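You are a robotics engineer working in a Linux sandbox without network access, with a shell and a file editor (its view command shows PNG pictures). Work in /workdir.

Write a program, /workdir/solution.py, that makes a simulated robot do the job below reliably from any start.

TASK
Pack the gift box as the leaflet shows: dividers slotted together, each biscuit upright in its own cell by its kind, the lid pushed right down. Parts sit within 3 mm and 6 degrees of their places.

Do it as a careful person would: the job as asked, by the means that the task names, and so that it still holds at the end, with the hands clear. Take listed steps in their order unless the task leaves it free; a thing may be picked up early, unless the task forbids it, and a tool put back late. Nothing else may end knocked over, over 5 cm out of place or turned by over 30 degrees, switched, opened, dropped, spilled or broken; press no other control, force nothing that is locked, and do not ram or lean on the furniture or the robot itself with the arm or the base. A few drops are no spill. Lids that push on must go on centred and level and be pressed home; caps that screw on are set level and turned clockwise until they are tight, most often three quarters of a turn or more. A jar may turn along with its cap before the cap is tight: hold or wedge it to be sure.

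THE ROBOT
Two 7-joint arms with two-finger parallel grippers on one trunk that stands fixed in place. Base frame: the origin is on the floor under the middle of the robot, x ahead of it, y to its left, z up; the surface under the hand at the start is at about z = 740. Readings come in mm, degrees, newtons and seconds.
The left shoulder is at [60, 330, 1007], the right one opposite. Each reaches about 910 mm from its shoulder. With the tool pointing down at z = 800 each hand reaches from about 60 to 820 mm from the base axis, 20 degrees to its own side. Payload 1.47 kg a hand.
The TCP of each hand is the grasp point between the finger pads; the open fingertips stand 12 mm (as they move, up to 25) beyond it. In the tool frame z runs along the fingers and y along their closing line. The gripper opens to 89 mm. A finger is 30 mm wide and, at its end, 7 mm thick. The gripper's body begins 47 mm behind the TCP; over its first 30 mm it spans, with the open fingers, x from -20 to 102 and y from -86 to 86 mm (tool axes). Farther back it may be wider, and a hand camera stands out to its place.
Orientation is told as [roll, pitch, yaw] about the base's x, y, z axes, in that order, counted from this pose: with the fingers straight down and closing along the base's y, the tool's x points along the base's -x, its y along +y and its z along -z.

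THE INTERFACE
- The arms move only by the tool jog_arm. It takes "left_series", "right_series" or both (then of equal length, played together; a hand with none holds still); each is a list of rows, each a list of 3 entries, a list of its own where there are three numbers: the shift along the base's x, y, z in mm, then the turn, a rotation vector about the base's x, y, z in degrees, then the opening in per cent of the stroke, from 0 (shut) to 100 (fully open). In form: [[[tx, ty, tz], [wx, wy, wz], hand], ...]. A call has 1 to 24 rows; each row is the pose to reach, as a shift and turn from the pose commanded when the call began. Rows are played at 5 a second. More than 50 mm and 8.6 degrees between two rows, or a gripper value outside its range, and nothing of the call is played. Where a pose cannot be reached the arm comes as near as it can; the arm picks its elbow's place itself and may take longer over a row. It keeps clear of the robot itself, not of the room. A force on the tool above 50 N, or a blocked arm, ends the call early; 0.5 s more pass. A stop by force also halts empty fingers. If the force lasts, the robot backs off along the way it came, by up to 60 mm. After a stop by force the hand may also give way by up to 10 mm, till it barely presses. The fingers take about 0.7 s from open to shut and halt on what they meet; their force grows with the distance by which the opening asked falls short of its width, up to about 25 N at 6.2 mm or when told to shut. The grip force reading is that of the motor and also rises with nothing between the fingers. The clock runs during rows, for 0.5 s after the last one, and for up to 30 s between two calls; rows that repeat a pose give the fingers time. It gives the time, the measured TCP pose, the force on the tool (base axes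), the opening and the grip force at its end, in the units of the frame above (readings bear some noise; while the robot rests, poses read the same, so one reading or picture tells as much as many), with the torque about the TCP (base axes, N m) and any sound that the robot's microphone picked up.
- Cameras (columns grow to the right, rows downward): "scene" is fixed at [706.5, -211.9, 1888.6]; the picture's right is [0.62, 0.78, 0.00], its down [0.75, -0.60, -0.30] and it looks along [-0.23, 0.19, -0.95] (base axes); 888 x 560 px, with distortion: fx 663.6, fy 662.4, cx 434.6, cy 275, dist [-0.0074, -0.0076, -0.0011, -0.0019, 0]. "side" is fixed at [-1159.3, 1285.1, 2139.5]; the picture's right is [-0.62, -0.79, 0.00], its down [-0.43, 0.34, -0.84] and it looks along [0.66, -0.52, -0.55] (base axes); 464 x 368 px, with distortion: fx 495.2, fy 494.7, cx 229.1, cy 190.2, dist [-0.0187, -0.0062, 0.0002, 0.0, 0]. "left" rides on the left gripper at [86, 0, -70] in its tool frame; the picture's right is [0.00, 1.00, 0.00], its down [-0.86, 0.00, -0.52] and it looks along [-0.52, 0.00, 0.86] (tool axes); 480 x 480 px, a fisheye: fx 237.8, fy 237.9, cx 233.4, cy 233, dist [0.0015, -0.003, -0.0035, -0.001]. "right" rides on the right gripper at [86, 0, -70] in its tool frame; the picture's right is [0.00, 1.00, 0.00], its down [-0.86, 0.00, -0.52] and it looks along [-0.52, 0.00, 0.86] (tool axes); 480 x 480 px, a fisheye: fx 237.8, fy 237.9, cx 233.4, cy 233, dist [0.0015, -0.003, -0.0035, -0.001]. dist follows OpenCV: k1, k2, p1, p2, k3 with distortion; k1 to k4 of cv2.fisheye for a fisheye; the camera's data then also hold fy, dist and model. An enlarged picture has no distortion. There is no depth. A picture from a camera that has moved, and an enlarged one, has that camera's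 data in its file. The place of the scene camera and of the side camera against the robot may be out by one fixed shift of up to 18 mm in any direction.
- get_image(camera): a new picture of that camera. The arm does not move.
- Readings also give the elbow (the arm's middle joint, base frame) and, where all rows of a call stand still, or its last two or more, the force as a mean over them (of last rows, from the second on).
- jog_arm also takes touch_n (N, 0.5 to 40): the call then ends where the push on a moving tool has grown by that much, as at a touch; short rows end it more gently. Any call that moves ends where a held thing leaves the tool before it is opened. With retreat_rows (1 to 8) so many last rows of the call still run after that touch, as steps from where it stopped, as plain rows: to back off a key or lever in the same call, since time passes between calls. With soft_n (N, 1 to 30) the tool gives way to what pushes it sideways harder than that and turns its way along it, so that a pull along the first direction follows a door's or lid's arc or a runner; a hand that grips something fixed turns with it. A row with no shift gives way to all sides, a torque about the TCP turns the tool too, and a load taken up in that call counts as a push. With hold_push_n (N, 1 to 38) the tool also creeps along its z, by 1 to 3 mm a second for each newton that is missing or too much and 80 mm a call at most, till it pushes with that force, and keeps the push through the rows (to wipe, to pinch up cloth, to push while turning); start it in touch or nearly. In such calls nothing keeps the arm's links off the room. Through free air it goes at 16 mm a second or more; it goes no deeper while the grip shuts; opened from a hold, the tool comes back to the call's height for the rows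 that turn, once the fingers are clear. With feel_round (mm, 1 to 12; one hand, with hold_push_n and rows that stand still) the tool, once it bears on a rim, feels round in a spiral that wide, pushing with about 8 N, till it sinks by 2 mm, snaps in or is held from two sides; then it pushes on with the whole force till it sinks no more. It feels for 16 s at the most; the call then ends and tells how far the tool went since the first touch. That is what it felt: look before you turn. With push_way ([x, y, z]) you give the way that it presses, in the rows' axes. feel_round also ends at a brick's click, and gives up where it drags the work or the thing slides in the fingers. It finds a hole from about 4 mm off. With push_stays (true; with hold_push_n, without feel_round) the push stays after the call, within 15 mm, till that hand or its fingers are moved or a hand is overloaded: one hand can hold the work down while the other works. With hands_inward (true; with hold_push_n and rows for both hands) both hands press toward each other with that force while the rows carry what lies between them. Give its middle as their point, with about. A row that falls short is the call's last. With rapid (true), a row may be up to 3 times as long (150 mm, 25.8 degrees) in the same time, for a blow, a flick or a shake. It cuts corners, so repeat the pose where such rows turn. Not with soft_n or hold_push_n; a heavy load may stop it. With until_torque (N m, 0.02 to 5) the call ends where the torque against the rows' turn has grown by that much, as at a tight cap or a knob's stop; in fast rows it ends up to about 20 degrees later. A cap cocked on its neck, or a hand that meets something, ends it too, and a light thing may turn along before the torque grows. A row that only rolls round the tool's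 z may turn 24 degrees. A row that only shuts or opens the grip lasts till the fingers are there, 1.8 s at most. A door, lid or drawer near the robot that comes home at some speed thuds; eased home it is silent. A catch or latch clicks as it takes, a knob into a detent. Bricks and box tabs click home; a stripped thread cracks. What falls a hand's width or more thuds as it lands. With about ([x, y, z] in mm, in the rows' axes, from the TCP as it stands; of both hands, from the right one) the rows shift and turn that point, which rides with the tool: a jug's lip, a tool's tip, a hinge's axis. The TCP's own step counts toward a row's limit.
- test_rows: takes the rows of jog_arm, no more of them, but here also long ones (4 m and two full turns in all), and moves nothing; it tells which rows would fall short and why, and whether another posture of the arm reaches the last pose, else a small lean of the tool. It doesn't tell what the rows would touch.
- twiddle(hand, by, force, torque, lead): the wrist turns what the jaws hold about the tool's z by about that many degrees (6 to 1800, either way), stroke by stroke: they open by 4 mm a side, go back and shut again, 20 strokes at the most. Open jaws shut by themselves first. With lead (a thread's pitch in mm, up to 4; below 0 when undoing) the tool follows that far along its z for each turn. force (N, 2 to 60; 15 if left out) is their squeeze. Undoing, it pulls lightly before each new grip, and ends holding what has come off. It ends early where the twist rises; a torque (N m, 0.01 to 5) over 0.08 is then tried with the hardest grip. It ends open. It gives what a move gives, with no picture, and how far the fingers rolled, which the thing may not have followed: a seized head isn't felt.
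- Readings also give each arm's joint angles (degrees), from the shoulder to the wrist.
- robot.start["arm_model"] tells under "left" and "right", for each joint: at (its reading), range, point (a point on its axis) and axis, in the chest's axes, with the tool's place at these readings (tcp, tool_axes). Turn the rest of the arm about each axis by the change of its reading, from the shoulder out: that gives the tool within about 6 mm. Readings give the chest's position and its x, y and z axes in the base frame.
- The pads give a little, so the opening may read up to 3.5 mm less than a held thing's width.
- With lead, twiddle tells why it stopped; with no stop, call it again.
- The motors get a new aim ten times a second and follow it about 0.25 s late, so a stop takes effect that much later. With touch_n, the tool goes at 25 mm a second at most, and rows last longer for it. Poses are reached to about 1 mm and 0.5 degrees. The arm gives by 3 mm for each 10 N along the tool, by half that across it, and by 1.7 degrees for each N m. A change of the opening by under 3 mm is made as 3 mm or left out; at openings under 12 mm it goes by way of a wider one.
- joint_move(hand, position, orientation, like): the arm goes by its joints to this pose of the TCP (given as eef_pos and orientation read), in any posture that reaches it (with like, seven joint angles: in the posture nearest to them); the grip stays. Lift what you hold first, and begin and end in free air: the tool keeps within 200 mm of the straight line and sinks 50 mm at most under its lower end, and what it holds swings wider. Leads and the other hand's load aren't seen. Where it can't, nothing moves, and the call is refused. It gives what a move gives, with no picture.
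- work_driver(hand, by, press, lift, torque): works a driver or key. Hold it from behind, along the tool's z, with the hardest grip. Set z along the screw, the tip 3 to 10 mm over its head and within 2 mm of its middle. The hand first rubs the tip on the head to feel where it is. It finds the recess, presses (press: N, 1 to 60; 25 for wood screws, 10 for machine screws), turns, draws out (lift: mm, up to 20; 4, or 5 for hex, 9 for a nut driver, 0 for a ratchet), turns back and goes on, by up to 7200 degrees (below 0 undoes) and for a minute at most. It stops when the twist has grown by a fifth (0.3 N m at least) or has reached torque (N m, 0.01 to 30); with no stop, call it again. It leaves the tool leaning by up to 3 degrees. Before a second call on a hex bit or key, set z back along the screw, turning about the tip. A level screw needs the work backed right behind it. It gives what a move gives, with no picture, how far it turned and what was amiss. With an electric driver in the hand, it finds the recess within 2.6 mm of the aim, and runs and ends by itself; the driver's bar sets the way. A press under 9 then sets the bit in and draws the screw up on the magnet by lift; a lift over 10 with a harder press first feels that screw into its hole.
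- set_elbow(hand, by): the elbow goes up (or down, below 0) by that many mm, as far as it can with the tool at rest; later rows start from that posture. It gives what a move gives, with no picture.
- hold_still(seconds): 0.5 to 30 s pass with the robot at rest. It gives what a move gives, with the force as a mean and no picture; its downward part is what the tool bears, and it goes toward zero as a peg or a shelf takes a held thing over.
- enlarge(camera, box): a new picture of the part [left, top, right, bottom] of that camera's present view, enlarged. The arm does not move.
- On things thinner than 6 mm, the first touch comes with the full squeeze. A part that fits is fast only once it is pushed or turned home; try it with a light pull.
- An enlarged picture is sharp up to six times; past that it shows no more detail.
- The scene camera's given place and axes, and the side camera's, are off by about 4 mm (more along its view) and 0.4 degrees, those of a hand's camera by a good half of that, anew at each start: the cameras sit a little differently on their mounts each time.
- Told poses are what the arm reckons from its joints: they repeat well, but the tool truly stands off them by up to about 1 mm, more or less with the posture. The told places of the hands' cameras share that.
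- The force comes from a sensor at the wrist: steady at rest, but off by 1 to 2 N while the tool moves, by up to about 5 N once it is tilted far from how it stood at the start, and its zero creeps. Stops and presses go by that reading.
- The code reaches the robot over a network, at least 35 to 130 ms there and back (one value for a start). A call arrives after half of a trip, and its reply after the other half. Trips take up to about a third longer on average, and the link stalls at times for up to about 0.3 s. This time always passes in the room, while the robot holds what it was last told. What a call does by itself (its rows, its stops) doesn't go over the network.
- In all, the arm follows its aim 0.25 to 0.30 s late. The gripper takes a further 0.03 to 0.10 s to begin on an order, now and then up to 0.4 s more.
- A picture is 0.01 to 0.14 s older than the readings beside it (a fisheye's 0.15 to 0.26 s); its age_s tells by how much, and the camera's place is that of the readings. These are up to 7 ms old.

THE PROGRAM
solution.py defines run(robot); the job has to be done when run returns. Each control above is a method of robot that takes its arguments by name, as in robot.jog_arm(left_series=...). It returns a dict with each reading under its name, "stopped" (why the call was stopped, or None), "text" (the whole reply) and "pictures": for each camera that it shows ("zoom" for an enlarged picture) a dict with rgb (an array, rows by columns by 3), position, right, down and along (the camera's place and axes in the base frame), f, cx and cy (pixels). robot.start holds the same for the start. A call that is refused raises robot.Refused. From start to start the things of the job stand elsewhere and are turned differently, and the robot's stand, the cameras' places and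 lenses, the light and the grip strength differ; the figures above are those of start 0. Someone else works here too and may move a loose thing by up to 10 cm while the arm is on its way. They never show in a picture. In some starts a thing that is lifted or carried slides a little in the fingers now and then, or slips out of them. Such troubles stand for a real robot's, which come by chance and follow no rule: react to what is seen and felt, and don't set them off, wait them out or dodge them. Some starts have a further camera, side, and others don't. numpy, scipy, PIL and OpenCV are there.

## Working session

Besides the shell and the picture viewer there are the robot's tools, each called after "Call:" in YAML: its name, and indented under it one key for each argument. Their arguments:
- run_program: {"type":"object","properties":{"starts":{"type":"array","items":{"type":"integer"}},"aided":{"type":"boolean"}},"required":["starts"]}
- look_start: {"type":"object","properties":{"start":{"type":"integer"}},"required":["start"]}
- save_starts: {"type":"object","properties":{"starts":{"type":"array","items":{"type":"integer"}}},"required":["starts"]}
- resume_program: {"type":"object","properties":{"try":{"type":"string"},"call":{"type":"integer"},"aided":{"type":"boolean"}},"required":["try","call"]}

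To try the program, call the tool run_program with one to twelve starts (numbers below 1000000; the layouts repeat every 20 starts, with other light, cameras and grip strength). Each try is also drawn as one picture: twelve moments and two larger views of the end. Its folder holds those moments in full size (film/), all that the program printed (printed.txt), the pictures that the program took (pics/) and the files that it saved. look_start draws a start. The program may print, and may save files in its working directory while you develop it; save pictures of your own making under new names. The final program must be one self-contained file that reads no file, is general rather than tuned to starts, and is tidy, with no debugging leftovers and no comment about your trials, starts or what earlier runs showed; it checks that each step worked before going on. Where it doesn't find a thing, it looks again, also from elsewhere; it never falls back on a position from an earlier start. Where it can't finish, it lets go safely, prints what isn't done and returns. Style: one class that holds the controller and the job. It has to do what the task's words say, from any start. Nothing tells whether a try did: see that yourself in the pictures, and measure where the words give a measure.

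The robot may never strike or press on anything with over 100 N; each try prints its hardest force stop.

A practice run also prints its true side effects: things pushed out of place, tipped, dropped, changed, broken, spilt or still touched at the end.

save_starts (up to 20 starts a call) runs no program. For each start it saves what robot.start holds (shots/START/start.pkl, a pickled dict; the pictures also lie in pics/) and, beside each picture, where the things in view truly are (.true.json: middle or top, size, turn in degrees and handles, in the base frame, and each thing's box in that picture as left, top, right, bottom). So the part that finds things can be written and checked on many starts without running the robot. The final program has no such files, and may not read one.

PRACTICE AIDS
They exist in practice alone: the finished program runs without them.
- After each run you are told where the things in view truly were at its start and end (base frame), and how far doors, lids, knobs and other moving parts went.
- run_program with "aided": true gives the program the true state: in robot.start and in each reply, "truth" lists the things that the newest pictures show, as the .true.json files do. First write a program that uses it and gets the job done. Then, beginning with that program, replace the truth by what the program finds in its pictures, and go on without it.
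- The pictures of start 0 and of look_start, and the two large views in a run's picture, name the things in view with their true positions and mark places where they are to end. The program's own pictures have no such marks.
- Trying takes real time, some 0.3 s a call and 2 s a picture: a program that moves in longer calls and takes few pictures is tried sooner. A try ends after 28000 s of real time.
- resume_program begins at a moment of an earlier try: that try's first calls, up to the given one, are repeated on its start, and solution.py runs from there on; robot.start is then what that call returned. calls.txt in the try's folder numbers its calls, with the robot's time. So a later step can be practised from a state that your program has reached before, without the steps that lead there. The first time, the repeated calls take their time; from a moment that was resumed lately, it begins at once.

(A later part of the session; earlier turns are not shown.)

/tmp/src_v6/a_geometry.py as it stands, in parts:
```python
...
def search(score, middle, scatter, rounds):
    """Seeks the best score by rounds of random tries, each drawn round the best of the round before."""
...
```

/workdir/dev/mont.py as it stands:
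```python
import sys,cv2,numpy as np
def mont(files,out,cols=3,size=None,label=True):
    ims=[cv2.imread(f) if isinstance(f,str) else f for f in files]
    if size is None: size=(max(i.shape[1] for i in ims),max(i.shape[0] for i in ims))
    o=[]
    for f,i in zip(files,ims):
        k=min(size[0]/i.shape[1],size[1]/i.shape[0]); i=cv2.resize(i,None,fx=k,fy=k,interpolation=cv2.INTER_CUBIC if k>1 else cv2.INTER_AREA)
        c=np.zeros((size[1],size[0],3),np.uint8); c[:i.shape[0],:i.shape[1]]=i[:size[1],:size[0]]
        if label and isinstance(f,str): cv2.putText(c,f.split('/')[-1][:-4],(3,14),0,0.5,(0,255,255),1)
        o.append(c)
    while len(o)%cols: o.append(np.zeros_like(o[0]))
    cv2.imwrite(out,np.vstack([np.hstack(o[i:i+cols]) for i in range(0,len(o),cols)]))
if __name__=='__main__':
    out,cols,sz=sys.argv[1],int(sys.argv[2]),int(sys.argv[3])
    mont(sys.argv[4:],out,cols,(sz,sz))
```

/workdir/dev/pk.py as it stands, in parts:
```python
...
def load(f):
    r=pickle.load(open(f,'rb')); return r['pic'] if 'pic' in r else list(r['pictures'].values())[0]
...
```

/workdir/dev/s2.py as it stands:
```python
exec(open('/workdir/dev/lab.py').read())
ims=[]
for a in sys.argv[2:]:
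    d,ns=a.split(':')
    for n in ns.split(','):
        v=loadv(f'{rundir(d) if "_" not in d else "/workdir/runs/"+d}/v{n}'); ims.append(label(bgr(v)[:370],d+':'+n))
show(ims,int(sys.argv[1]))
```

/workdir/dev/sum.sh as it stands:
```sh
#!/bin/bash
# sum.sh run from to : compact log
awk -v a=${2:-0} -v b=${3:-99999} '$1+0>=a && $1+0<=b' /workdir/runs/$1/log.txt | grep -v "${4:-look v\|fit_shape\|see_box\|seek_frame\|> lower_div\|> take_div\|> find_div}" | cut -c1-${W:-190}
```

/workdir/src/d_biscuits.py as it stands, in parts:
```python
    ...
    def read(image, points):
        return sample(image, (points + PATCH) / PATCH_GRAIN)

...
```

```bash
cd /workdir && cat > dev/bt.py <<'EOF'
exec(open('/workdir/dev/lab.py').read())
import re
# every close measurement of a biscuit against the truth
for a in sys.argv[1:]:
    r='/workdir/runs/'+a; print(a)
    for l in open(r+'/log.txt'):
        m=re.search(r'^ *(\S+) +size_up_biscuit \[v(\d+) v(\d+) v(\d+)\] (\w+) \[(.*?)\] = (None|B\(\w+ \[(.*?)\] t(\d+) s([\d.]+))',l)
        if not m: continue
        d=pickle.load(open(f'{r}/v{m[4]}.pkl','rb')); p=np.array(m[6].split(),float)
        T=[t for t in d['truth'] or [] if 'biscuit' in t['name']]
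        t=min(T,key=lambda t:np.linalg.norm(t['centre']-p))
        if m[7]!='None' and m[9]=='0' and t['tilt']==0 and np.linalg.norm(t['centre']-np.array(m[8].split(),float))<4: continue
        print(' ',m[1],'v'+m[2],m[5][:4],p.round(),'->',m[7][:4] if m[7]=='None' else (np.array(m[8].split(),float).round().tolist(),m[9],m[10]),'| true',t['name'][:4],t['centre'],t['tilt'])
EOF
python3 dev/bt.py 029_start153 029_start160 029_start163 029_start168
```

```text
029_start153
  524.9 v92 choc [517. 404. 764.] -> ([516.0, 402.0, 766.0], '0', '0.64') | true vani [439.0, 320.0, 766.0] 0
  642.9 v116 vani [539. 333. 764.] -> ([538.0, 330.0, 767.0], '0', '0.73') | true pist [549.0, 213.0, 766.0] 0
  750.6 v135 None [362. 166. 764.] -> None | true vani [365.0, 167.0, 765.0] 137
  801.9 v145 None [364. 165. 764.] -> None | true vani [365.0, 167.0, 765.0] 137
  865.7 v156 vani [ 427. -257.  764.] -> ([432.0, -260.0, 768.0], '56', '0.41') | true choc [487.0, -13.0, 760.0] 0
  959.2 v167 vani [ 491. -277.  764.] -> ([528.0, -285.0, 749.0], '110', '0.37') | true choc [487.0, -13.0, 760.0] 0
  1043.0 v178 vani [ 455. -250.  764.] -> ([452.0, -260.0, 760.0], '54', '0.41') | true choc [487.0, -13.0, 760.0] 0
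  1132.6 v189 vani [ 522. -244.  764.] -> ([509.0, -242.0, 778.0], '56', '0.46') | true choc [487.0, -13.0, 760.0] 0
  1222.3 v200 vani [ 529. -268.  764.] -> None | true choc [487.0, -13.0, 760.0] 0
  1293.4 v211 vani [ 453. -251.  764.] -> ([452.0, -259.0, 762.0], '52', '0.37') | true choc [487.0, -13.0, 760.0] 0
  1374.9 v222 vani [ 474. -251.  764.] -> ([469.0, -255.0, 788.0], '120', '0.40') | true choc [487.0, -13.0, 760.0] 0
  1474.4 v233 vani [ 474. -266.  764.] -> ([481.0, -265.0, 776.0], '120', '0.47') | true choc [487.0, -13.0, 760.0] 0
  1560.6 v244 vani [ 531. -247.  764.] -> ([531.0, -243.0, 780.0], '51', '0.37') | true choc [487.0, -13.0, 760.0] 0
  1649.2 v255 vani [ 530. -270.  764.] -> ([561.0, -272.0, 771.0], '121', '0.48') | true choc [487.0, -13.0, 760.0] 0
  1728.6 v266 vani [ 452. -266.  764.] -> ([452.0, -260.0, 762.0], '56', '0.41') | true choc [487.0, -13.0, 760.0] 0
  1825.6 v277 vani [366. 165. 764.] -> ([365.0, 165.0, 766.0], '139', '0.75') | true vani [365.0, 167.0, 765.0] 137
  1968.8 v289 None [382. 163. 764.] -> ([376.0, 164.0, 762.0], '72', '0.67') | true vani [377.0, 163.0, 761.0] 81
  2043.1 v300 vani [ 519. -249.  764.] -> None | true choc [487.0, -13.0, 760.0] 0
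  2122.6 v312 vani [ 522. -268.  764.] -> ([516.0, -256.0, 775.0], '56', '0.36') | true choc [487.0, -13.0, 760.0] 0
  2189.2 v323 vani [ 472. -267.  764.] -> ([480.0, -266.0, 776.0], '120', '0.49') | true choc [487.0, -13.0, 760.0] 0
  2256.8 v334 vani [ 492. -269.  764.] -> ([482.0, -267.0, 776.0], '120', '0.48') | true choc [487.0, -13.0, 760.0] 0
  2322.0 v345 vani [ 471. -268.  764.] -> ([479.0, -267.0, 776.0], '120', '0.48') | true choc [487.0, -13.0, 760.0] 0
  2406.5 v357 vani [ 450. -268.  764.] -> None | true choc [487.0, -13.0, 760.0] 0
  2480.9 v369 None [380. 162. 764.] -> ([377.0, 162.0, 762.0], '77', '0.59') | true vani [377.0, 163.0, 761.0] 81
029_start160
  269.3 v50 choc [583. 422. 764.] -> ([582.0, 420.0, 766.0], '0', '0.72') | true vani [503.0, 360.0, 766.0] 0
  322.7 v62 choc [586. 422. 764.] -> ([583.0, 420.0, 766.0], '0', '0.37') | true vani [503.0, 360.0, 766.0] 0
  355.5 v68 choc [588. 334. 764.] -> ([587.0, 333.0, 766.0], '0', '0.70') | true pist [593.0, 270.0, 766.0] 0
  500.0 v98 vani [650. 344. 764.] -> ([651.0, 344.0, 762.0], '21', '0.73') | true pist [593.0, 270.0, 766.0] 0
  548.9 v104 vani [506. 448. 764.] -> ([505.0, 444.0, 766.0], '0', '0.77') | true pist [593.0, 270.0, 766.0] 0
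  586.1 v111 None [609. 168. 764.] -> ([611.0, 165.0, 762.0], '87', '0.61') | true vani [609.0, 165.0, 760.0] 95
  631.1 v118 vani [505. 447. 764.] -> ([504.0, 443.0, 770.0], '96', '0.66') | true vani [504.0, 443.0, 770.0] 95
  730.4 v127 None [522. 181. 764.] -> ([523.0, 184.0, 759.0], '136', '0.63') | true vani [523.0, 184.0, 759.0] 133
  777.5 v135 None [507. 447. 764.] -> ([507.0, 445.0, 769.0], '136', '0.67') | true vani [506.0, 445.0, 769.0] 134
  829.5 v144 None [242. -29. 764.] -> None | true vani [476.0, 8.0, 760.0] 0
  863.2 v152 None [240. 177. 764.] -> None | true pist [349.0, 279.0, 766.0] 0
  913.0 v162 None [507. 448. 764.] -> ([507.0, 445.0, 769.0], '135', '0.62') | true vani [506.0, 445.0, 769.0] 134
  1017.7 v173 vani [ 473. -245.  764.] -> ([473.0, -254.0, 761.0], '56', '0.42') | true choc [510.0, -31.0, 760.0] 0
  1106.1 v184 vani [ 543. -236.  764.] -> ([540.0, -244.0, 776.0], '56', '0.37') | true choc [510.0, -31.0, 760.0] 0
  1184.2 v195 None [ 235. -273.  764.] -> None | true choc [510.0, -31.0, 760.0] 0
  1264.5 v206 vani [ 538. -263.  764.] -> None | true choc [510.0, -31.0, 760.0] 0
  1336.7 v217 vani [ 515. -257.  764.] -> ([509.0, -261.0, 779.0], '128', '0.40') | true choc [510.0, -31.0, 760.0] 0
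  1415.8 v228 vani [ 474. -258.  764.] -> None | true choc [510.0, -31.0, 760.0] 0
  1501.2 v239 vani [ 458. -242.  764.] -> None | true choc [510.0, -31.0, 760.0] 0
  1588.4 v250 vani [ 551. -238.  764.] -> ([544.0, -242.0, 781.0], '56', '0.39') | true choc [510.0, -31.0, 760.0] 0
  1687.8 v261 None [ 236. -273.  764.] -> None | true choc [510.0, -31.0, 760.0] 0
  1774.1 v272 vani [ 539. -263.  764.] -> ([538.0, -246.0, 776.0], '53', '0.39') | true choc [510.0, -31.0, 760.0] 0
  1856.4 v283 vani [ 512. -245.  764.] -> ([516.0, -241.0, 769.0], '65', '0.40') | true choc [510.0, -31.0, 760.0] 0
  1946.2 v294 vani [ 459. -244.  764.] -> None | true choc [510.0, -31.0, 760.0] 0
029_start163
  239.3 v43 choc [538. 255. 764.] -> ([536.0, 254.0, 767.0], '0', '0.71') | true choc [486.0, 350.0, 766.0] 0
  374.5 v68 choc [185. 420. 764.] -> None | true vani [261.0, 248.0, 766.0] 0
  413.3 v77 choc [512.  48. 764.] -> ([511.0, 46.0, 761.0], '81', '0.53') | true choc [512.0, 47.0, 760.0] 76
  519.8 v90 vani [527. 187. 764.] -> ([526.0, 186.0, 767.0], '0', '0.80') | true pist [525.0, 121.0, 766.0] 0
  735.6 v135 None [481.  60. 764.] -> ([479.0, 57.0, 760.0], '134', '0.74') | true pist [480.0, 59.0, 759.0] 134
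  782.0 v142 None [537. 256. 764.] -> ([536.0, 254.0, 770.0], '129', '0.73') | true pist [537.0, 255.0, 769.0] 134
  877.1 v153 None [535. 255. 764.] -> ([536.0, 253.0, 770.0], '129', '0.62') | true pist [536.0, 254.0, 769.0] 134
  984.2 v166 None [536. 255. 764.] -> ([534.0, 253.0, 770.0], '130', '0.65') | true pist [536.0, 254.0, 769.0] 134
  1107.3 v182 None [535. 256. 764.] -> ([533.0, 254.0, 770.0], '130', '0.63') | true pist [535.0, 255.0, 769.0] 134
  1212.0 v196 None [ 190. -379.  764.] -> None | true vani [456.0, -105.0, 760.0] 0
  1291.9 v211 None [536. 257. 764.] -> ([536.0, 254.0, 770.0], '130', '0.66') | true pist [537.0, 256.0, 769.0] 134
  1412.9 v227 None [536. 258. 764.] -> ([535.0, 256.0, 770.0], '131', '0.66') | true pist [537.0, 257.0, 769.0] 134
  1541.4 v243 None [535. 260. 764.] -> ([534.0, 257.0, 770.0], '131', '0.60') | true pist [535.0, 258.0, 769.0] 134
  1678.2 v258 None [ 190. -381.  764.] -> None | true vani [456.0, -105.0, 760.0] 0
  1758.6 v273 None [536. 259. 764.] -> ([535.0, 257.0, 770.0], '130', '0.64') | true pist [536.0, 258.0, 769.0] 134
  1852.6 v288 None [538. 255. 764.] -> ([537.0, 253.0, 770.0], '129', '0.70') | true pist [538.0, 254.0, 769.0] 134
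  1976.1 v304 None [537. 256. 764.] -> ([536.0, 254.0, 770.0], '125', '0.63') | true pist [537.0, 255.0, 769.0] 134
  2099.9 v320 None [536. 256. 764.] -> ([534.0, 251.0, 770.0], '159', '0.65') | true pist [537.0, 255.0, 769.0] 134
029_start168
  348.8 v63 choc [599. 467. 764.] -> ([598.0, 467.0, 762.0], '22', '0.71') | true vani [453.0, 390.0, 766.0] 0
  387.5 v70 choc [370. 510. 764.] -> ([372.0, 510.0, 766.0], '0', '0.64') | true vani [377.0, 390.0, 766.0] 0
  518.8 v94 vani [648. 339. 764.] -> ([651.0, 340.0, 756.0], '0', '0.78') | true pist [529.0, 305.0, 766.0] 0
  577.4 v102 None [426. 359. 764.] -> ([427.0, 356.0, 766.0], '180', '0.54') | true vani [427.0, 356.0, 766.0] 180
  682.0 v111 None [402. 221. 764.] -> ([400.0, 220.0, 759.0], '122', '0.79') | true vani [400.0, 223.0, 756.0] 180
  736.8 v121 None [402. 223. 764.] -> ([399.0, 220.0, 759.0], '122', '0.87') | true vani [400.0, 223.0, 756.0] 180
  796.2 v129 None [371. 516. 764.] -> ([372.0, 512.0, 766.0], '180', '0.67') | true vani [372.0, 511.0, 766.0] 180
  827.8 v134 None [427. 115. 770.] -> ([433.0, 113.0, 763.0], '8', '0.64') | true vani [433.0, 112.0, 760.0] 0
  851.6 v138 None [427. 115. 770.] -> ([434.0, 113.0, 764.0], '13', '0.62') | true vani [433.0, 113.0, 760.0] 0
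  873.2 v142 None [426. 118. 770.] -> ([432.0, 117.0, 761.0], '9', '0.61') | true vani [433.0, 116.0, 760.0] 0
  895.3 v146 None [429. 121. 770.] -> ([432.0, 118.0, 761.0], '8', '0.62') | true vani [433.0, 117.0, 760.0] 0
  918.8 v150 None [427. 120. 770.] -> ([433.0, 118.0, 764.0], '14', '0.61') | true vani [433.0, 118.0, 760.0] 0
  944.0 v154 None [427. 122. 770.] -> ([433.0, 120.0, 761.0], '8', '0.60') | true vani [433.0, 118.0, 760.0] 0
```

```bash
cd /workdir && X="fit_shape\|see_box\|seek_frame\|seek_bis\|lift_elbow\|< fetch\|> fetch\|> measure\|< measure\|> find_bis\|seated_b\|clear_box\|seek_change\|size_up_biscuit \[v[0-9]*\] \|room"; W=230 dev/sum.sh 029_start163 781 842 "$X" | cut -c1-230; echo; W=230 dev/sum.sh 029_start160 631 712 "$X"; echo; W=230 dev/sum.sh 029_start160 777 790 "$X";  W=230 dev/sum.sh 029_start160 913 950 "$X"
```

```text
 782.0   look v144 call 510 left T(537.8 255.6 834.5|50.7 t0.1) w 58.4 J3 15
 782.0   size_up_biscuit [v142 v143 v144] None [537.3 255.5 764. ] = B(None [535.6 253.7 769.7] t129 s0.73)
 782.0 > take_biscuit left B(None [535.6 253.7 769.7] t129 s0.73) T(538.1 269.9 774.4|80.4 t74.1) 58
 792.2   call 513 left [538.1, 270.2, 774.7] [-1.8, 73.7, 79.3] F [0.3, 0.0, -0.1] M [-0.04, 0.03, -0.07] w 58.4 
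 799.4 < take_biscuit = T(0.8 0.0 16.4|0.0 t55.4)
 799.4 > turn_biscuit left T(0.8 0.0 16.4|0.0 t55.4) pistachio
 799.4 > meet left T(0.8 0.0 16.4|0.0 t55.4) [T(0.0 0.0 21.0|90.0 t0.0) T(0.0 0.0 21.0|-90.0 t0.0)] 58
 814.5 < meet = T(0.0 0.0 21.0|-90.0 t0.0)
 814.5   look v145 call 523 right T(401.8 -33.1 1040.2|179.7 t28.4) w 58.1 J3 42
 816.2 > pass_over left T(397.4 1.6 976.4|-89.6 t27.1) False
 822.7 < pass_over = None
 822.7 < turn_biscuit = None
 831.8   call 530 left [538.4, 268.8, 774.1] [-1.4, 73.6, 79.7] F [0.4, -0.2, 0.6] M [-0.04, 0.02, -0.06] w 40.2 stopped in row 15 (left hand): the force on the tool changed by as much as was asked; the commanded pose now lies on 

 631.1   look v120 call 421 left T(504.1 447.4 834.8|60.6 t0.2) w 58.0 J3 -20
 631.1   size_up_biscuit [v118 v119 v120] vanilla [505.3 447.  764. ] = B(vanilla [504.4 443.1 770.3] t96 s0.66)
 631.1 > take_biscuit left B(vanilla [504.4 443.1 770.3] t96 s0.66) T(507.6 444.9 786.9|29.4 t12.3) 58
 639.7   call 424 left [508.1, 444.9, 787.3] [0.0, 12.2, 29.2] F [0.2, 0.1, -0.6] M [-0.03, 0.06, -0.01] w 58.0 
 645.0 < take_biscuit = T(0.4 0.0 17.5|0.0 t84.0)
 645.0 > turn_biscuit left T(0.4 0.0 17.5|0.0 t84.0) vanilla
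 645.0 > meet left T(0.4 0.0 17.5|0.0 t84.0) [T(0.0 0.0 21.0|90.0 t0.0) T(0.0 0.0 21.0|-90.0 t0.0)] 58
 662.7 < meet = T(0.0 0.0 21.0|-90.0 t0.0)
 662.7   look v121 call 434 right T(400.3 -44.4 1029.5|-179.7 t42.1) w 57.5 J3 33
 664.2   call 436 right [399.0, -13.4, 997.0] [-41.8, 0.6, 179.7] F [-0.1, 0.1, 0.3] M [-0.04, -0.01, 0.0] w 57.5 
 668.3 > pass_over left T(399.3 -0.2 980.7|-90.0 t41.9) True
 678.0 < pass_over = T(0.1 0.0 21.0|-89.9 t0.3)
 678.0 < turn_biscuit = T(0.1 0.0 21.0|-89.9 t0.3)
 678.0 > place_biscuit right [-25.50 -51] T(0.1 0.0 21.0|-89.9 t0.3)
 680.8   look v122 call 444 right T(546.6 2.8 835.3|-138.9 t0.2) w 40.0 J3 32 HELD vanilla s [ 1.1  0.7 21.3] yaw 44.9 tilt 1 F 5.6
 682.0   call 446 right [545.7, 2.7, 803.7] [0.1, 0.2, -139.0] F [0.0, 0.4, 0.3] M [-0.03, 0.02, 0.01] w 40.0 stopped in row 9 (right hand): the force on the tool changed by as much as was asked; the commanded pose now lies on the
 685.5 < place_biscuit = None
 685.5   call 448 right [526.0, 226.0, 840.2] [0.0, 6.2, -53.5] F [0.0, 0.2, 0.3] M [-0.04, -0.01, 0.01] w 40.0  right hand out of reach, approached as far as the arm can: row 12 (row 12: the arm is stre
 688.6   call 449 right [525.0, 225.8, 854.3] [0.2, 6.2, -53.5] F [-0.1, 0.0, 0.4] M [-0.01, -0.02, 0.0] w 40.0  right hand out of reach, approached as far as the arm can: row 1 (row 1: the arm is stretc
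 691.1   call 451 right [524.5, 226.7, 854.3] [0.3, 6.0, -53.1] F [0.0, 0.3, 0.3] M [-0.04, 0.0, 0.01] w 40.0  right hand out of reach, approached as far as the arm can: row 1 (row 1: the arm is stretc
 691.9   call 452 right [523.9, 225.6, 863.8] [0.4, 6.0, -53.1] F [-0.1, 0.4, 0.3] M [-0.06, -0.02, 0.01] w 40.0  right hand out of reach, approached as far as the arm can: row 1 (row 1: the arm is stretc
 693.9   call 454 right [523.1, 226.9, 863.1] [0.5, 6.0, -52.6] F [0.0, 0.1, 0.3] M [-0.03, -0.01, 0.01] w 40.0  right hand out of reach, approached as far as the arm can: row 1 (row 1: the arm is stretc
 694.7   call 455 right [522.4, 225.1, 874.4] [0.5, 6.0, -52.6] F [0.0, 0.3, 0.2] M [-0.04, 0.0, 0.01] w 40.0  right hand out of reach, approached as far as the arm can: row 1 (row 1: the arm is stretc
 696.7   call 457 right [522.9, 225.3, 817.3] [0.5, 6.0, -52.6] F [-0.1, 0.1, 0.4] M [-0.03, -0.01, 0.0] w 40.5 stopped in row 17 (right hand): the force on the tool changed by as much as was asked; the commanded pose now lies on 
 709.6   look v123 call 462 left T(572.2 93.9 929.5|40.8 t0.0) w 57.3 J3 -39

 777.5   look v137 call 501 left T(506.4 447.4 835.1|110.7 t0.3) w 58.8 J3 -18
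 777.5   size_up_biscuit [v135 v136 v137] None [506.8 447.3 764. ] = B(None [507.2 444.8 769.3] t136 s0.67)
 777.5 > take_biscuit left B(None [507.2 444.8 769.3] t136 s0.67) T(492.6 444.2 784.3|160.1 t44.3) 58
 786.7   call 503 left [461.7, 443.5, 817.5] [-19.3, 40.0, 152.7] F [1.0, 0.4, -0.8] M [-0.07, 0.03, -0.05] w 58.8  left hand out of reach, approached as far as the arm can: row 1 (row 1: joint 7 at its end
 788.4 < take_biscuit = None
 913.0   look v164 call 565 left T(507.0 447.8 835.3|80.5 t0.2) w 58.8 J3 -8
 913.0   size_up_biscuit [v162 v163 v164] None [507.1 447.8 764. ] = B(None [506.9 445.2 769.2] t135 s0.62)
 913.0 > take_biscuit left B(None [506.9 445.2 769.2] t135 s0.62) T(492.2 444.3 784.1|169.8 t44.9) 58
 926.5   call 568 left [492.0, 444.7, 785.2] [-13.7, 43.0, 163.8] F [0.7, 0.8, -0.7] M [-0.1, 0.01, -0.08] w 58.8 
 931.9 < take_biscuit = T(-0.6 0.0 22.0|0.0 t0.1)
 931.9 > turn_biscuit left T(-0.6 0.0 22.0|0.0 t0.1) vanilla
 931.9 > meet left T(-0.6 0.0 22.0|0.0 t0.1) [T(0.0 0.0 21.0|90.0 t0.0) T(0.0 0.0 21.0|-90.0 t0.0)] 58
 935.0   call 573 left [398.9, 21.8, 979.1] [-0.3, 0.1, 98.9] F [0.4, 0.0, -0.8] M [-0.02, 0.06, 0.0] w 41.6  left hand out of reach, approached as far as the arm can: row 10 (row 10: joint 6, 7 at it
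 937.7   call 575 left [398.1, 22.6, 979.0] [-0.4, 0.1, 98.5] F [0.0, -0.3, -1.0] M [0.01, 0.01, 0.0] w 41.6  left hand out of reach, approached as far as the arm can: row 1 (row 1: joint 6, 7 at its 
 938.5   call 577 left [396.3, 22.5, 978.0] [-0.4, 0.7, 97.9] F [0.4, -0.1, -1.2] M [0.0, 0.05, 0.0] w 41.6  left hand out of reach, approached as far as the arm can: row 1 (row 1: joint 6, 7 at its 
 939.4 < meet = None
 939.4 > pass_over left T(396.4 22.9 956.0|97.9 t0.9) False
 943.7 < pass_over = None
 943.7 < turn_biscuit = None
 947.4   call 583 left [492.4, 444.8, 784.9] [-13.9, 42.7, 163.5] F [0.9, 0.6, -0.7] M [-0.08, 0.06, -0.06] w 41.6 stopped in row 15 (left hand): the force on the tool changed by as much as was asked; the commanded pose now lies o
```

```bash
cd /workdir && python3 dev/s2.py 5 029_start163:142,144,145,156,169 029_start160:118,120,121,122,135 029_start153:134,135,136,137,156 029_start168:111,112,113,121,123
```

```text
(no output)
```

View /workdir/v/m.png

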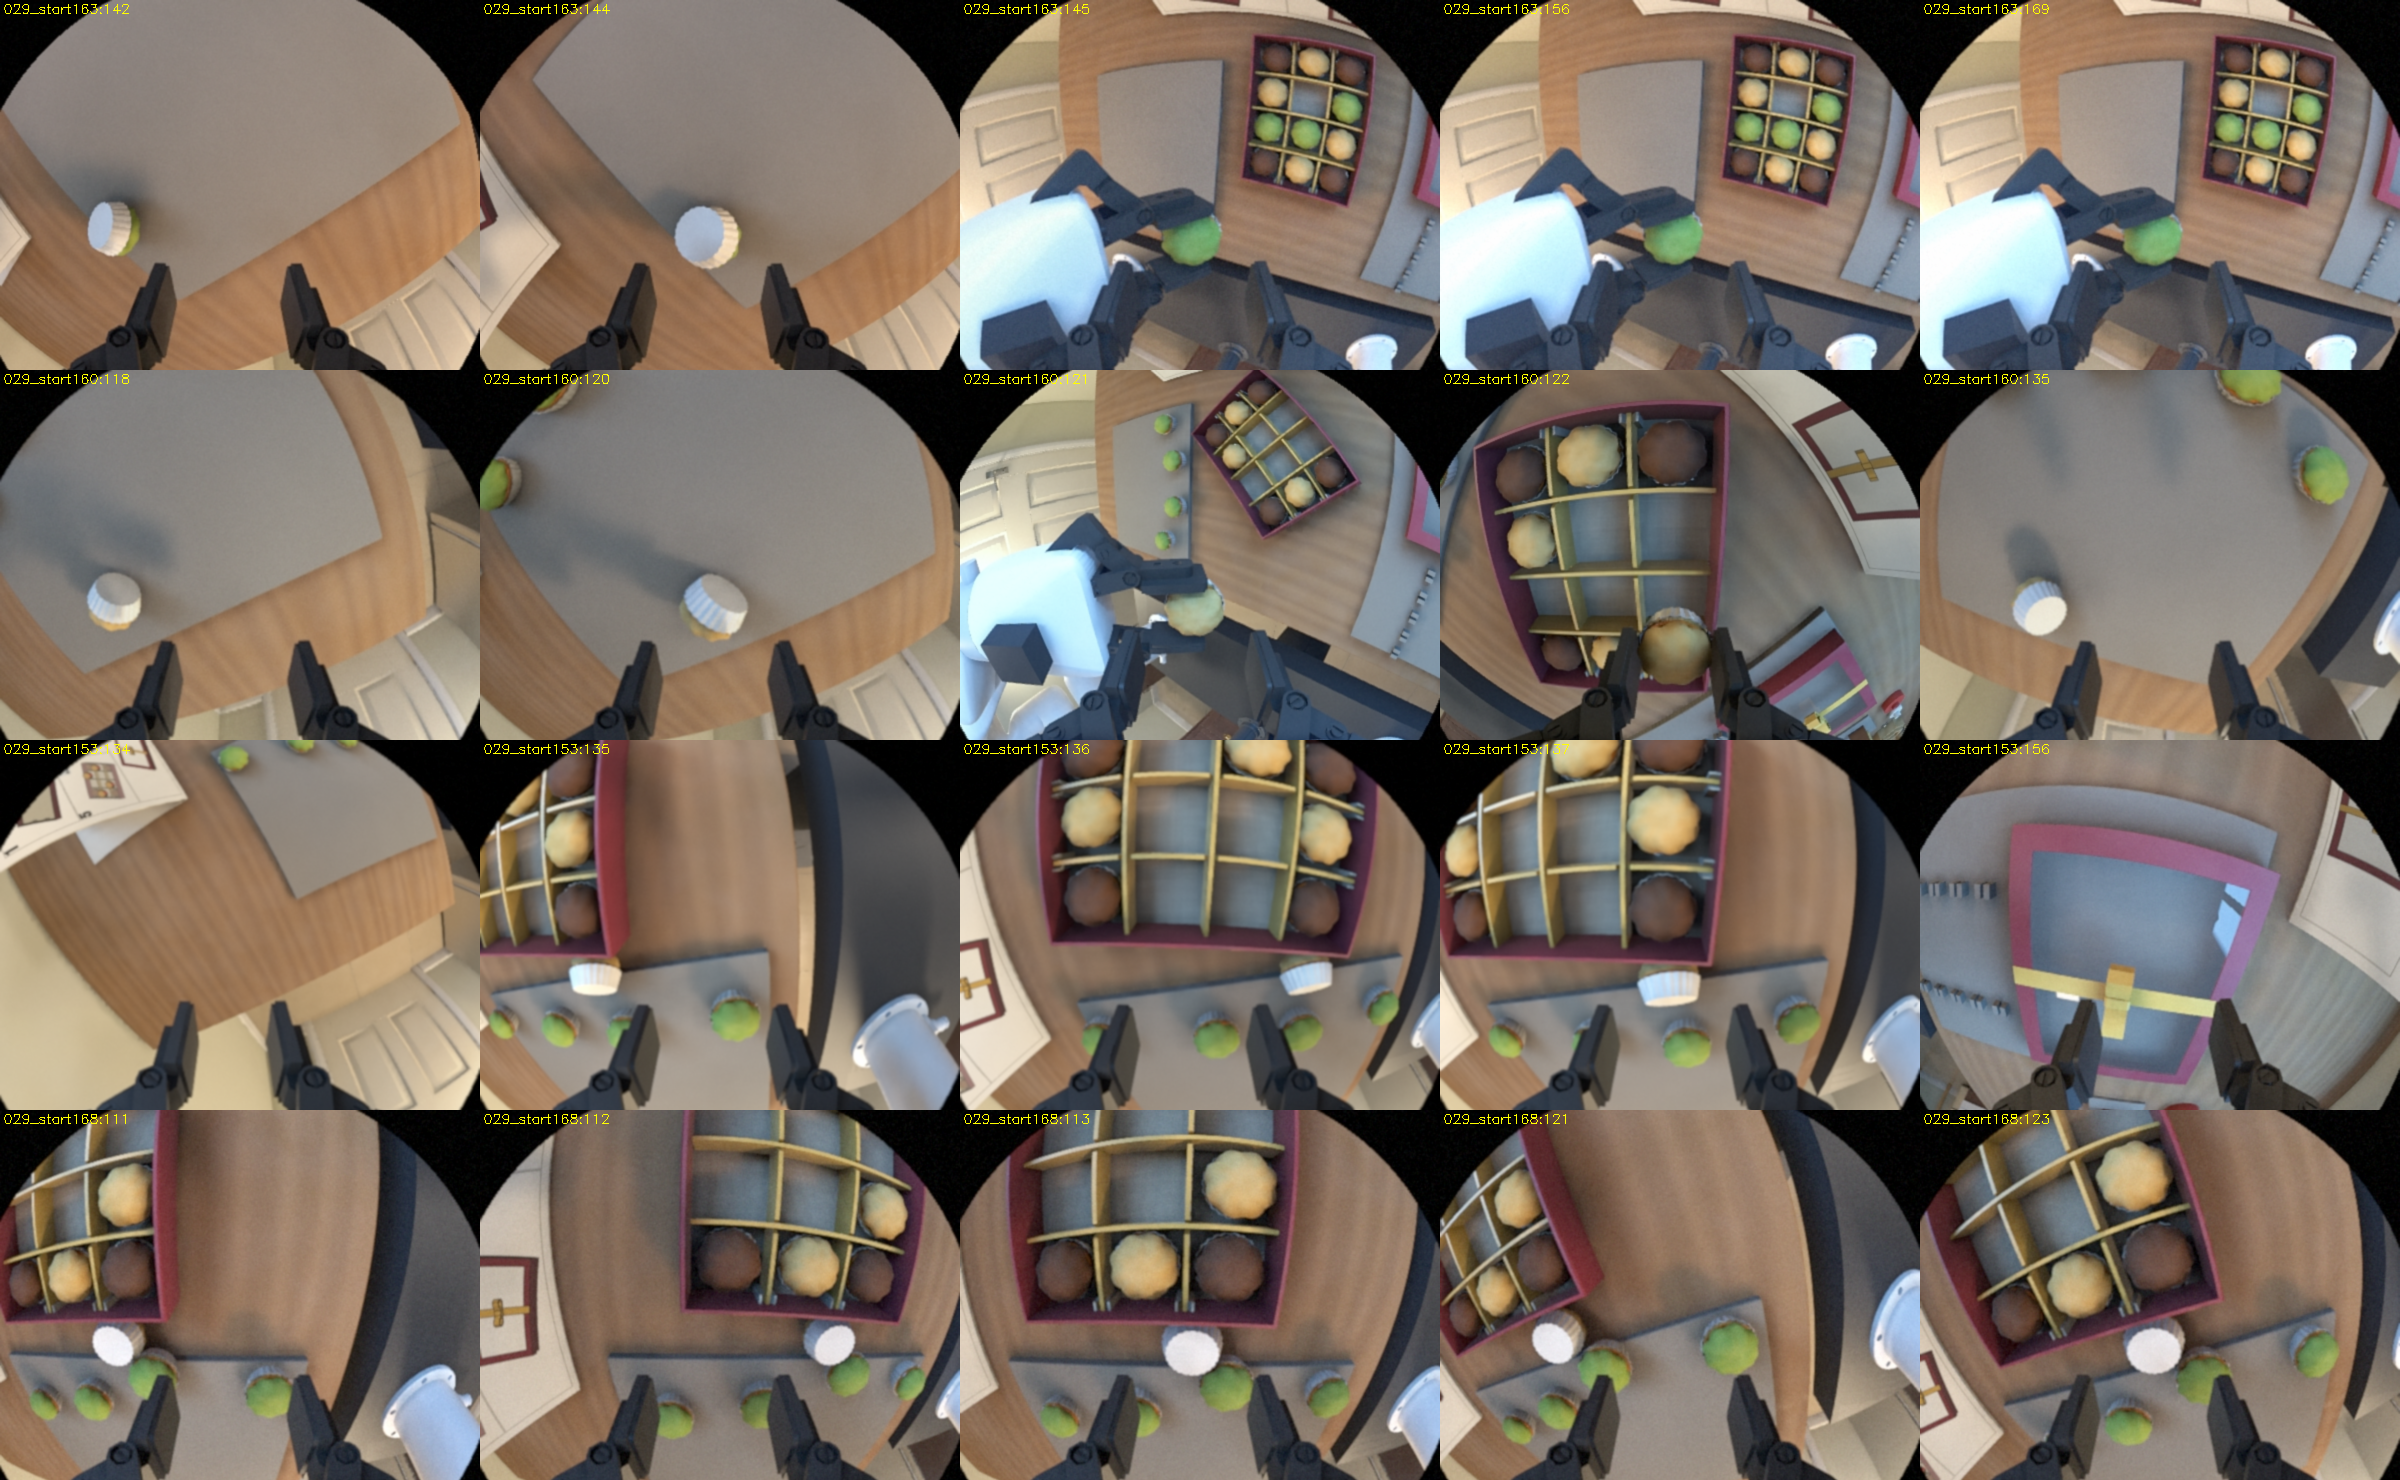

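```bash
cd /workdir; wc -l src/*; cat src/a_geometry.py src/b_pictures.py
```

```text
  195 src/a_geometry.py
   73 src/b_pictures.py
  206 src/c_shapes.py
  132 src/d_biscuits.py
  117 src/e_dividers.py
  774 src/g_packer.py
 1497 total
"""Packs the biscuit gift box: dividers, biscuits, lid. Lengths are in mm, angles in degrees."""
from contextlib import suppress
from itertools import chain, product
from types import SimpleNamespace

import cv2
import numpy as np
from scipy.linalg import block_diag
from scipy.optimize import least_squares
from scipy.spatial.transform import Rotation

# The robot.
SIDE = {'left': 1, 'right': -1}
OTHER = {'left': 'right', 'right': 'left'}
SHOULDER = {hand: np.array([60, 330 * side, 1007]) for hand, side in SIDE.items()}
STROKE = 88.8
TOOL_DOWN = np.diag([-1.0, 1.0, -1.0])
WRIST = 247  # behind the TCP
CAMERA_OFFSET = 86  # along the tool's x
X, Y, UP = np.eye(3)

# The work.
TABLE = 740.0
TRAY = TABLE + 10
BOX = np.array([106.0, 80.5, 42.0])  # half length, half width, height
WALL = 3.0
FLOOR = TABLE + 4
RIM = TABLE + BOX[2]
LID = np.array([110.3, 84.8, 23.0])
WINDOW = np.array([93.15, 67.65])
DIVIDER_HEIGHT = 24.0
DIVIDER_THICKNESS = 2.6
LONG, SHORT = 204.0, 153.0
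BISCUIT_HALF_HEIGHT = 16.0
LEAFLET, LEAFLET_LEAN = (425, 300), 28

# The leaflet, in its order and in the box's frame. Dividers: length, x, y, turn.
DIVIDERS = [(LONG, 0, 25.5, 0), (LONG, 0, -25.5, 0),
            (SHORT, 0, 0, 90), (SHORT, 51, 0, 90), (SHORT, -51, 0, 90)]
CELLS = {'chocolate': [(76.5, 51), (76.5, -51), (-76.5, 51), (-76.5, -51)],
         'vanilla': [(76.5, 0), (-76.5, 0), (25.5, 51), (-25.5, -51)],
         'pistachio': [(-25.5, 51), (25.5, -51), (25.5, 0), (-25.5, 0)]}


# ---------------------------------------------------------------- geometry

def pose(place=(0, 0, 0), axes=np.eye(3)):
    result = np.eye(4)
    result[:3, :3], result[:3, 3] = axes, place
    return result


def twist(x=0, y=0, z=0, about_x=0, about_y=0, about_z=0):
    """A shift and a turn (rotation vector) as a pose."""
    return pose((x, y, z), Rotation.from_rotvec([about_x, about_y, about_z], degrees=True).as_matrix())


def level(x, y, z, yaw=0):
    return twist(x, y, z, 0, 0, yaw)


def downward(x, y, z, yaw):
    """The pose of a tool that points straight down."""
    return level(x, y, z, yaw) @ pose(axes=TOOL_DOWN)


def inverse(frame):
    return pose(-frame[:3, :3].T @ frame[:3, 3], frame[:3, :3].T)


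def apply(frame, points):
    return np.asarray(points, float) @ frame[:3, :3].T + frame[:3, 3]


def raised(frame, by):
    return level(0, 0, by) @ frame


def unit(vectors):
    vectors = np.asarray(vectors, float)
    return vectors / (np.linalg.norm(vectors, axis=-1, keepdims=True) + 1e-12)


def wrap(angle, period=360):
    return (angle + period / 2) % period - period / 2


def heading(frame):
    """How far a frame is turned about the vertical, its tilt aside."""
    _, _, z, w = Rotation.from_matrix(frame[:3, :3]).as_quat()
    return wrap(2 * np.degrees(np.arctan2(z, w)))


def tool_yaw(tool):
    return heading(tool @ pose(axes=TOOL_DOWN))


def standing_on(place, axis):
    """A frame at a place whose z is this axis."""
    across = unit(np.cross(axis, (1, 0.01, 0.1)))
    return pose(place, np.column_stack([np.cross(across, axis), across, axis]))


def turn_between(start, end):
    return Rotation.from_matrix(end[:3, :3] @ start[:3, :3].T).as_rotvec(degrees=True)


def angle_between(a, b):
    return np.degrees(np.arccos(np.clip(unit(a) @ unit(b), -1, 1)))


def near(a, b, distance, angle):
    return np.linalg.norm(a[:3, 3] - b[:3, 3]) < distance and np.linalg.norm(turn_between(a, b)) < angle


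def apart(a, b):
    """The distance between two points, seen from above."""
    return np.hypot(a[0] - b[0], a[1] - b[1])


def ramp(values, low, high):
    return np.clip((values - low) / (high - low), 0, 1)


def search(score, middle, scatter, rounds):
    """Seeks the best score by rounds of random tries, each drawn round the best of the round before."""
    random = np.random.default_rng(0)
    steps = random.standard_normal((300, len(scatter))) @ scatter
    for _ in range(rounds):
        tries = middle + steps
        scores = score(tries)
        best = tries[np.argsort(-scores)[:20]]
        steps = random.standard_normal((150, 20)) @ (best - (middle + best.mean(0)) / 2) / np.sqrt(20)
        middle = best.mean(0)
    return middle, scores.max()


def azimuth(hand, place):
    return np.degrees(np.arctan2(place[1] - SHOULDER[hand][1], place[0] - SHOULDER[hand][0]))


def wrist_angle(hand, tool):
    """The last joint's angle when the tool points downward and the elbow is up."""
    return wrap(SIDE[hand] * (180 + tool_yaw(tool) - azimuth(hand, tool[:3, 3])))


def overreach(hand, tool):
    """By how much a pose lies beyond the arm's easy reach."""
    x, y, z = apply(inverse(tool), SHOULDER[hand])
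    return max(np.hypot(np.hypot(x, y) - 76, z + WRIST) - 632, 0)


def cramp(hand, tool):
    """By how much a pose brings the wrist too near the shoulder."""
    return max(185 - apart(apply(tool, (0, 0, -WRIST)), SHOULDER[hand]), 0)


def fingertip(opening):
    """How far the fingertips stand beyond the TCP."""
    return np.interp(opening, [0, 22, 42, 53, 67, 89], [24.4, 25.1, 23.8, 22.4, 19.4, 12.2])


def hand_blocks(opening):
    """One half of a hand as blocks in the tool's frame, each given by two corners: from the fingertip to the wrist."""
    tip, half = fingertip(opening), opening / 2
    return np.array([[(-15, 0, tip - 16), (15, half + 8.5, tip)], [(-15, 0, tip - 40), (15, half + 13, tip - 16)],
                     [(-20, 0, -47), (20, half + 28, tip - 38)], [(-40, 0, -130), (108, 62, -47)],
                     [(-55, 0, -330), (55, 55, -130)]])


def hand_points(tool, opening):
    """Points all over a hand."""
    shares = np.array(list(product(np.linspace(0, 1, 4), np.linspace(-1, 1, 5), np.linspace(0, 1, 5))))
    return apply(tool, np.vstack([low + (high - low) * shares for low, high in hand_blocks(opening)]))


def clearance(tool, opening, points):
    """The gap between a hand and the nearest of these points; below 0 where one is inside it."""
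    local, blocks = apply(inverse(tool), points)[:, None], hand_blocks(opening)
    gaps = np.maximum(blocks[:, 0] - local, local - blocks[:, 1])
    gaps[..., 1] = np.abs(local[..., 1]) - blocks[:, 1, 1]
    return (np.linalg.norm(np.maximum(gaps, 0), axis=-1) + np.minimum(gaps.max(-1), 0)).min(initial=1000)


def sweep(hand, start, goal, wrist_now, step):
    """Poses on the straight way to a goal; they spin the way that keeps the wrist off its stop."""
    wrist = wrist_angle(hand, goal) - wrist_now
    swing = azimuth(hand, goal[:3, 3]) - azimuth(hand, start[:3, 3]) + SIDE[hand] * wrist
    spin = swing + wrap(tool_yaw(goal) - tool_yaw(start) - swing)
    spun = level(0, 0, 0, spin) @ start
    lean = spun[:3, :3].T @ turn_between(spun, goal)
    shift = goal[:3, 3] - start[:3, 3]
    count = int(max(np.linalg.norm(shift) / step, (abs(spin) + np.linalg.norm(lean)) / 8.3)) + 1
    return [pose(start[:3, 3] + shift * share, (level(0, 0, 0, spin * share) @ start @ twist(0, 0, 0, *lean * share))[:3, :3])
            for share in np.arange(1, count + 1) / count]


# ---------------------------------------------------------------- pictures

def make_view(picture, tool, opening, mount):
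    """A hand camera's picture with its geometry; mount corrects the camera's told pose."""
    axes = Rotation.from_matrix(np.column_stack([picture['right'], picture['down'], picture['along']]))
    told = pose(picture['position'], axes.as_matrix())
    view = SimpleNamespace(told=told, camera=told @ mount, tool=tool, opening=opening,
                           rgb=cv2.GaussianBlur(picture['rgb'].astype(np.float32), (0, 0), 0.6),
                           focal=np.array([picture['f'], picture['fy']]),
                           centre=np.array([picture['cx'], picture['cy']]), lens=picture['dist'])
    view.eye = view.camera[:3, 3]
    free = np.zeros(view.rgb.shape[:2], np.uint8)
    cv2.circle(free, tuple(np.int32(view.centre)), 250, 1, -1)
    free[int(view.centre[1]) + 130:] = 0
    tip, half = fingertip(opening), opening / 2
    for side in (1, -1):
        for part in (((tip, 8), (tip - 38, 13)), ((tip - 36, 22), (-47, max(22, 58 - half)))):
            corners = [(x, side * (half + y), z) for x in (-15, 16) for z, thick in part for y in (0, thick)]
            cv2.fillConvexPoly(free, cv2.convexHull(np.int32(project(view, apply(tool, corners)) + 0.5)), 0)
    view.free = free.astype(np.float32)
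    return view


def align(view, box):
    """Corrects a view's camera so that the box, as measured in that view, comes to lie in this frame."""
    view.camera = box @ inverse(view.box) @ view.camera
    view.eye = view.camera[:3, 3]


def lens_factor(view, angle):
    return np.polyval([*view.lens[::-1], 1], angle ** 2)


def project(view, points):
    local = apply(inverse(view.camera), points)
    radius = np.linalg.norm(local[..., :2], axis=-1) + 1e-9
    angle = np.minimum(np.arctan2(radius, local[..., 2]), 1.35)
    return local[..., :2] * (angle * lens_factor(view, angle) / radius)[..., None] * view.focal + view.centre


def sight(view, pixels):
    """The unit rays through these pixels, in the base frame."""
    flat = (pixels - view.centre) / view.focal
    angle = bent = np.linalg.norm(flat, axis=-1) + 1e-12
    for _ in range(4):
        angle = bent / lens_factor(view, angle)
    local = np.concatenate([flat * (np.sin(angle) / bent)[..., None], np.cos(angle)[..., None]], -1)
    return local @ view.camera[:3, :3].T


def sample(image, pixels):
    pixels = np.asarray(pixels, np.float32)
    values = cv2.remap(image, pixels.reshape(-1, pixels.shape[-2], 2), None, cv2.INTER_LINEAR)
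    return values.reshape(pixels.shape[:-1] + image.shape[2:])


def colours(rgb):
    """Brightness, warmth (blue to red) and tint (green to magenta), all as logarithms.

    Shade and the light's colour move the first two, but hardly the tint."""
    red, green, blue = np.moveaxis(np.log(rgb + 6), -1, 0)
    return np.stack([(red + green + blue) / 3, red - blue, red + blue - 2 * green], -1)


def plan(view, height, middle, reach, grain):
    """The picture laid out on a level plane: its points, their colours and which are seen."""
    steps = np.arange(-reach, reach + grain / 2, grain)
    x, y = np.meshgrid(middle[0] + steps, middle[1] + steps)
    points = np.dstack([x, y, np.full_like(x, height)])
    pixels = project(view, points)
    return points, colours(sample(view.rgb, pixels)), sample(view.free, pixels) > 0.99
```

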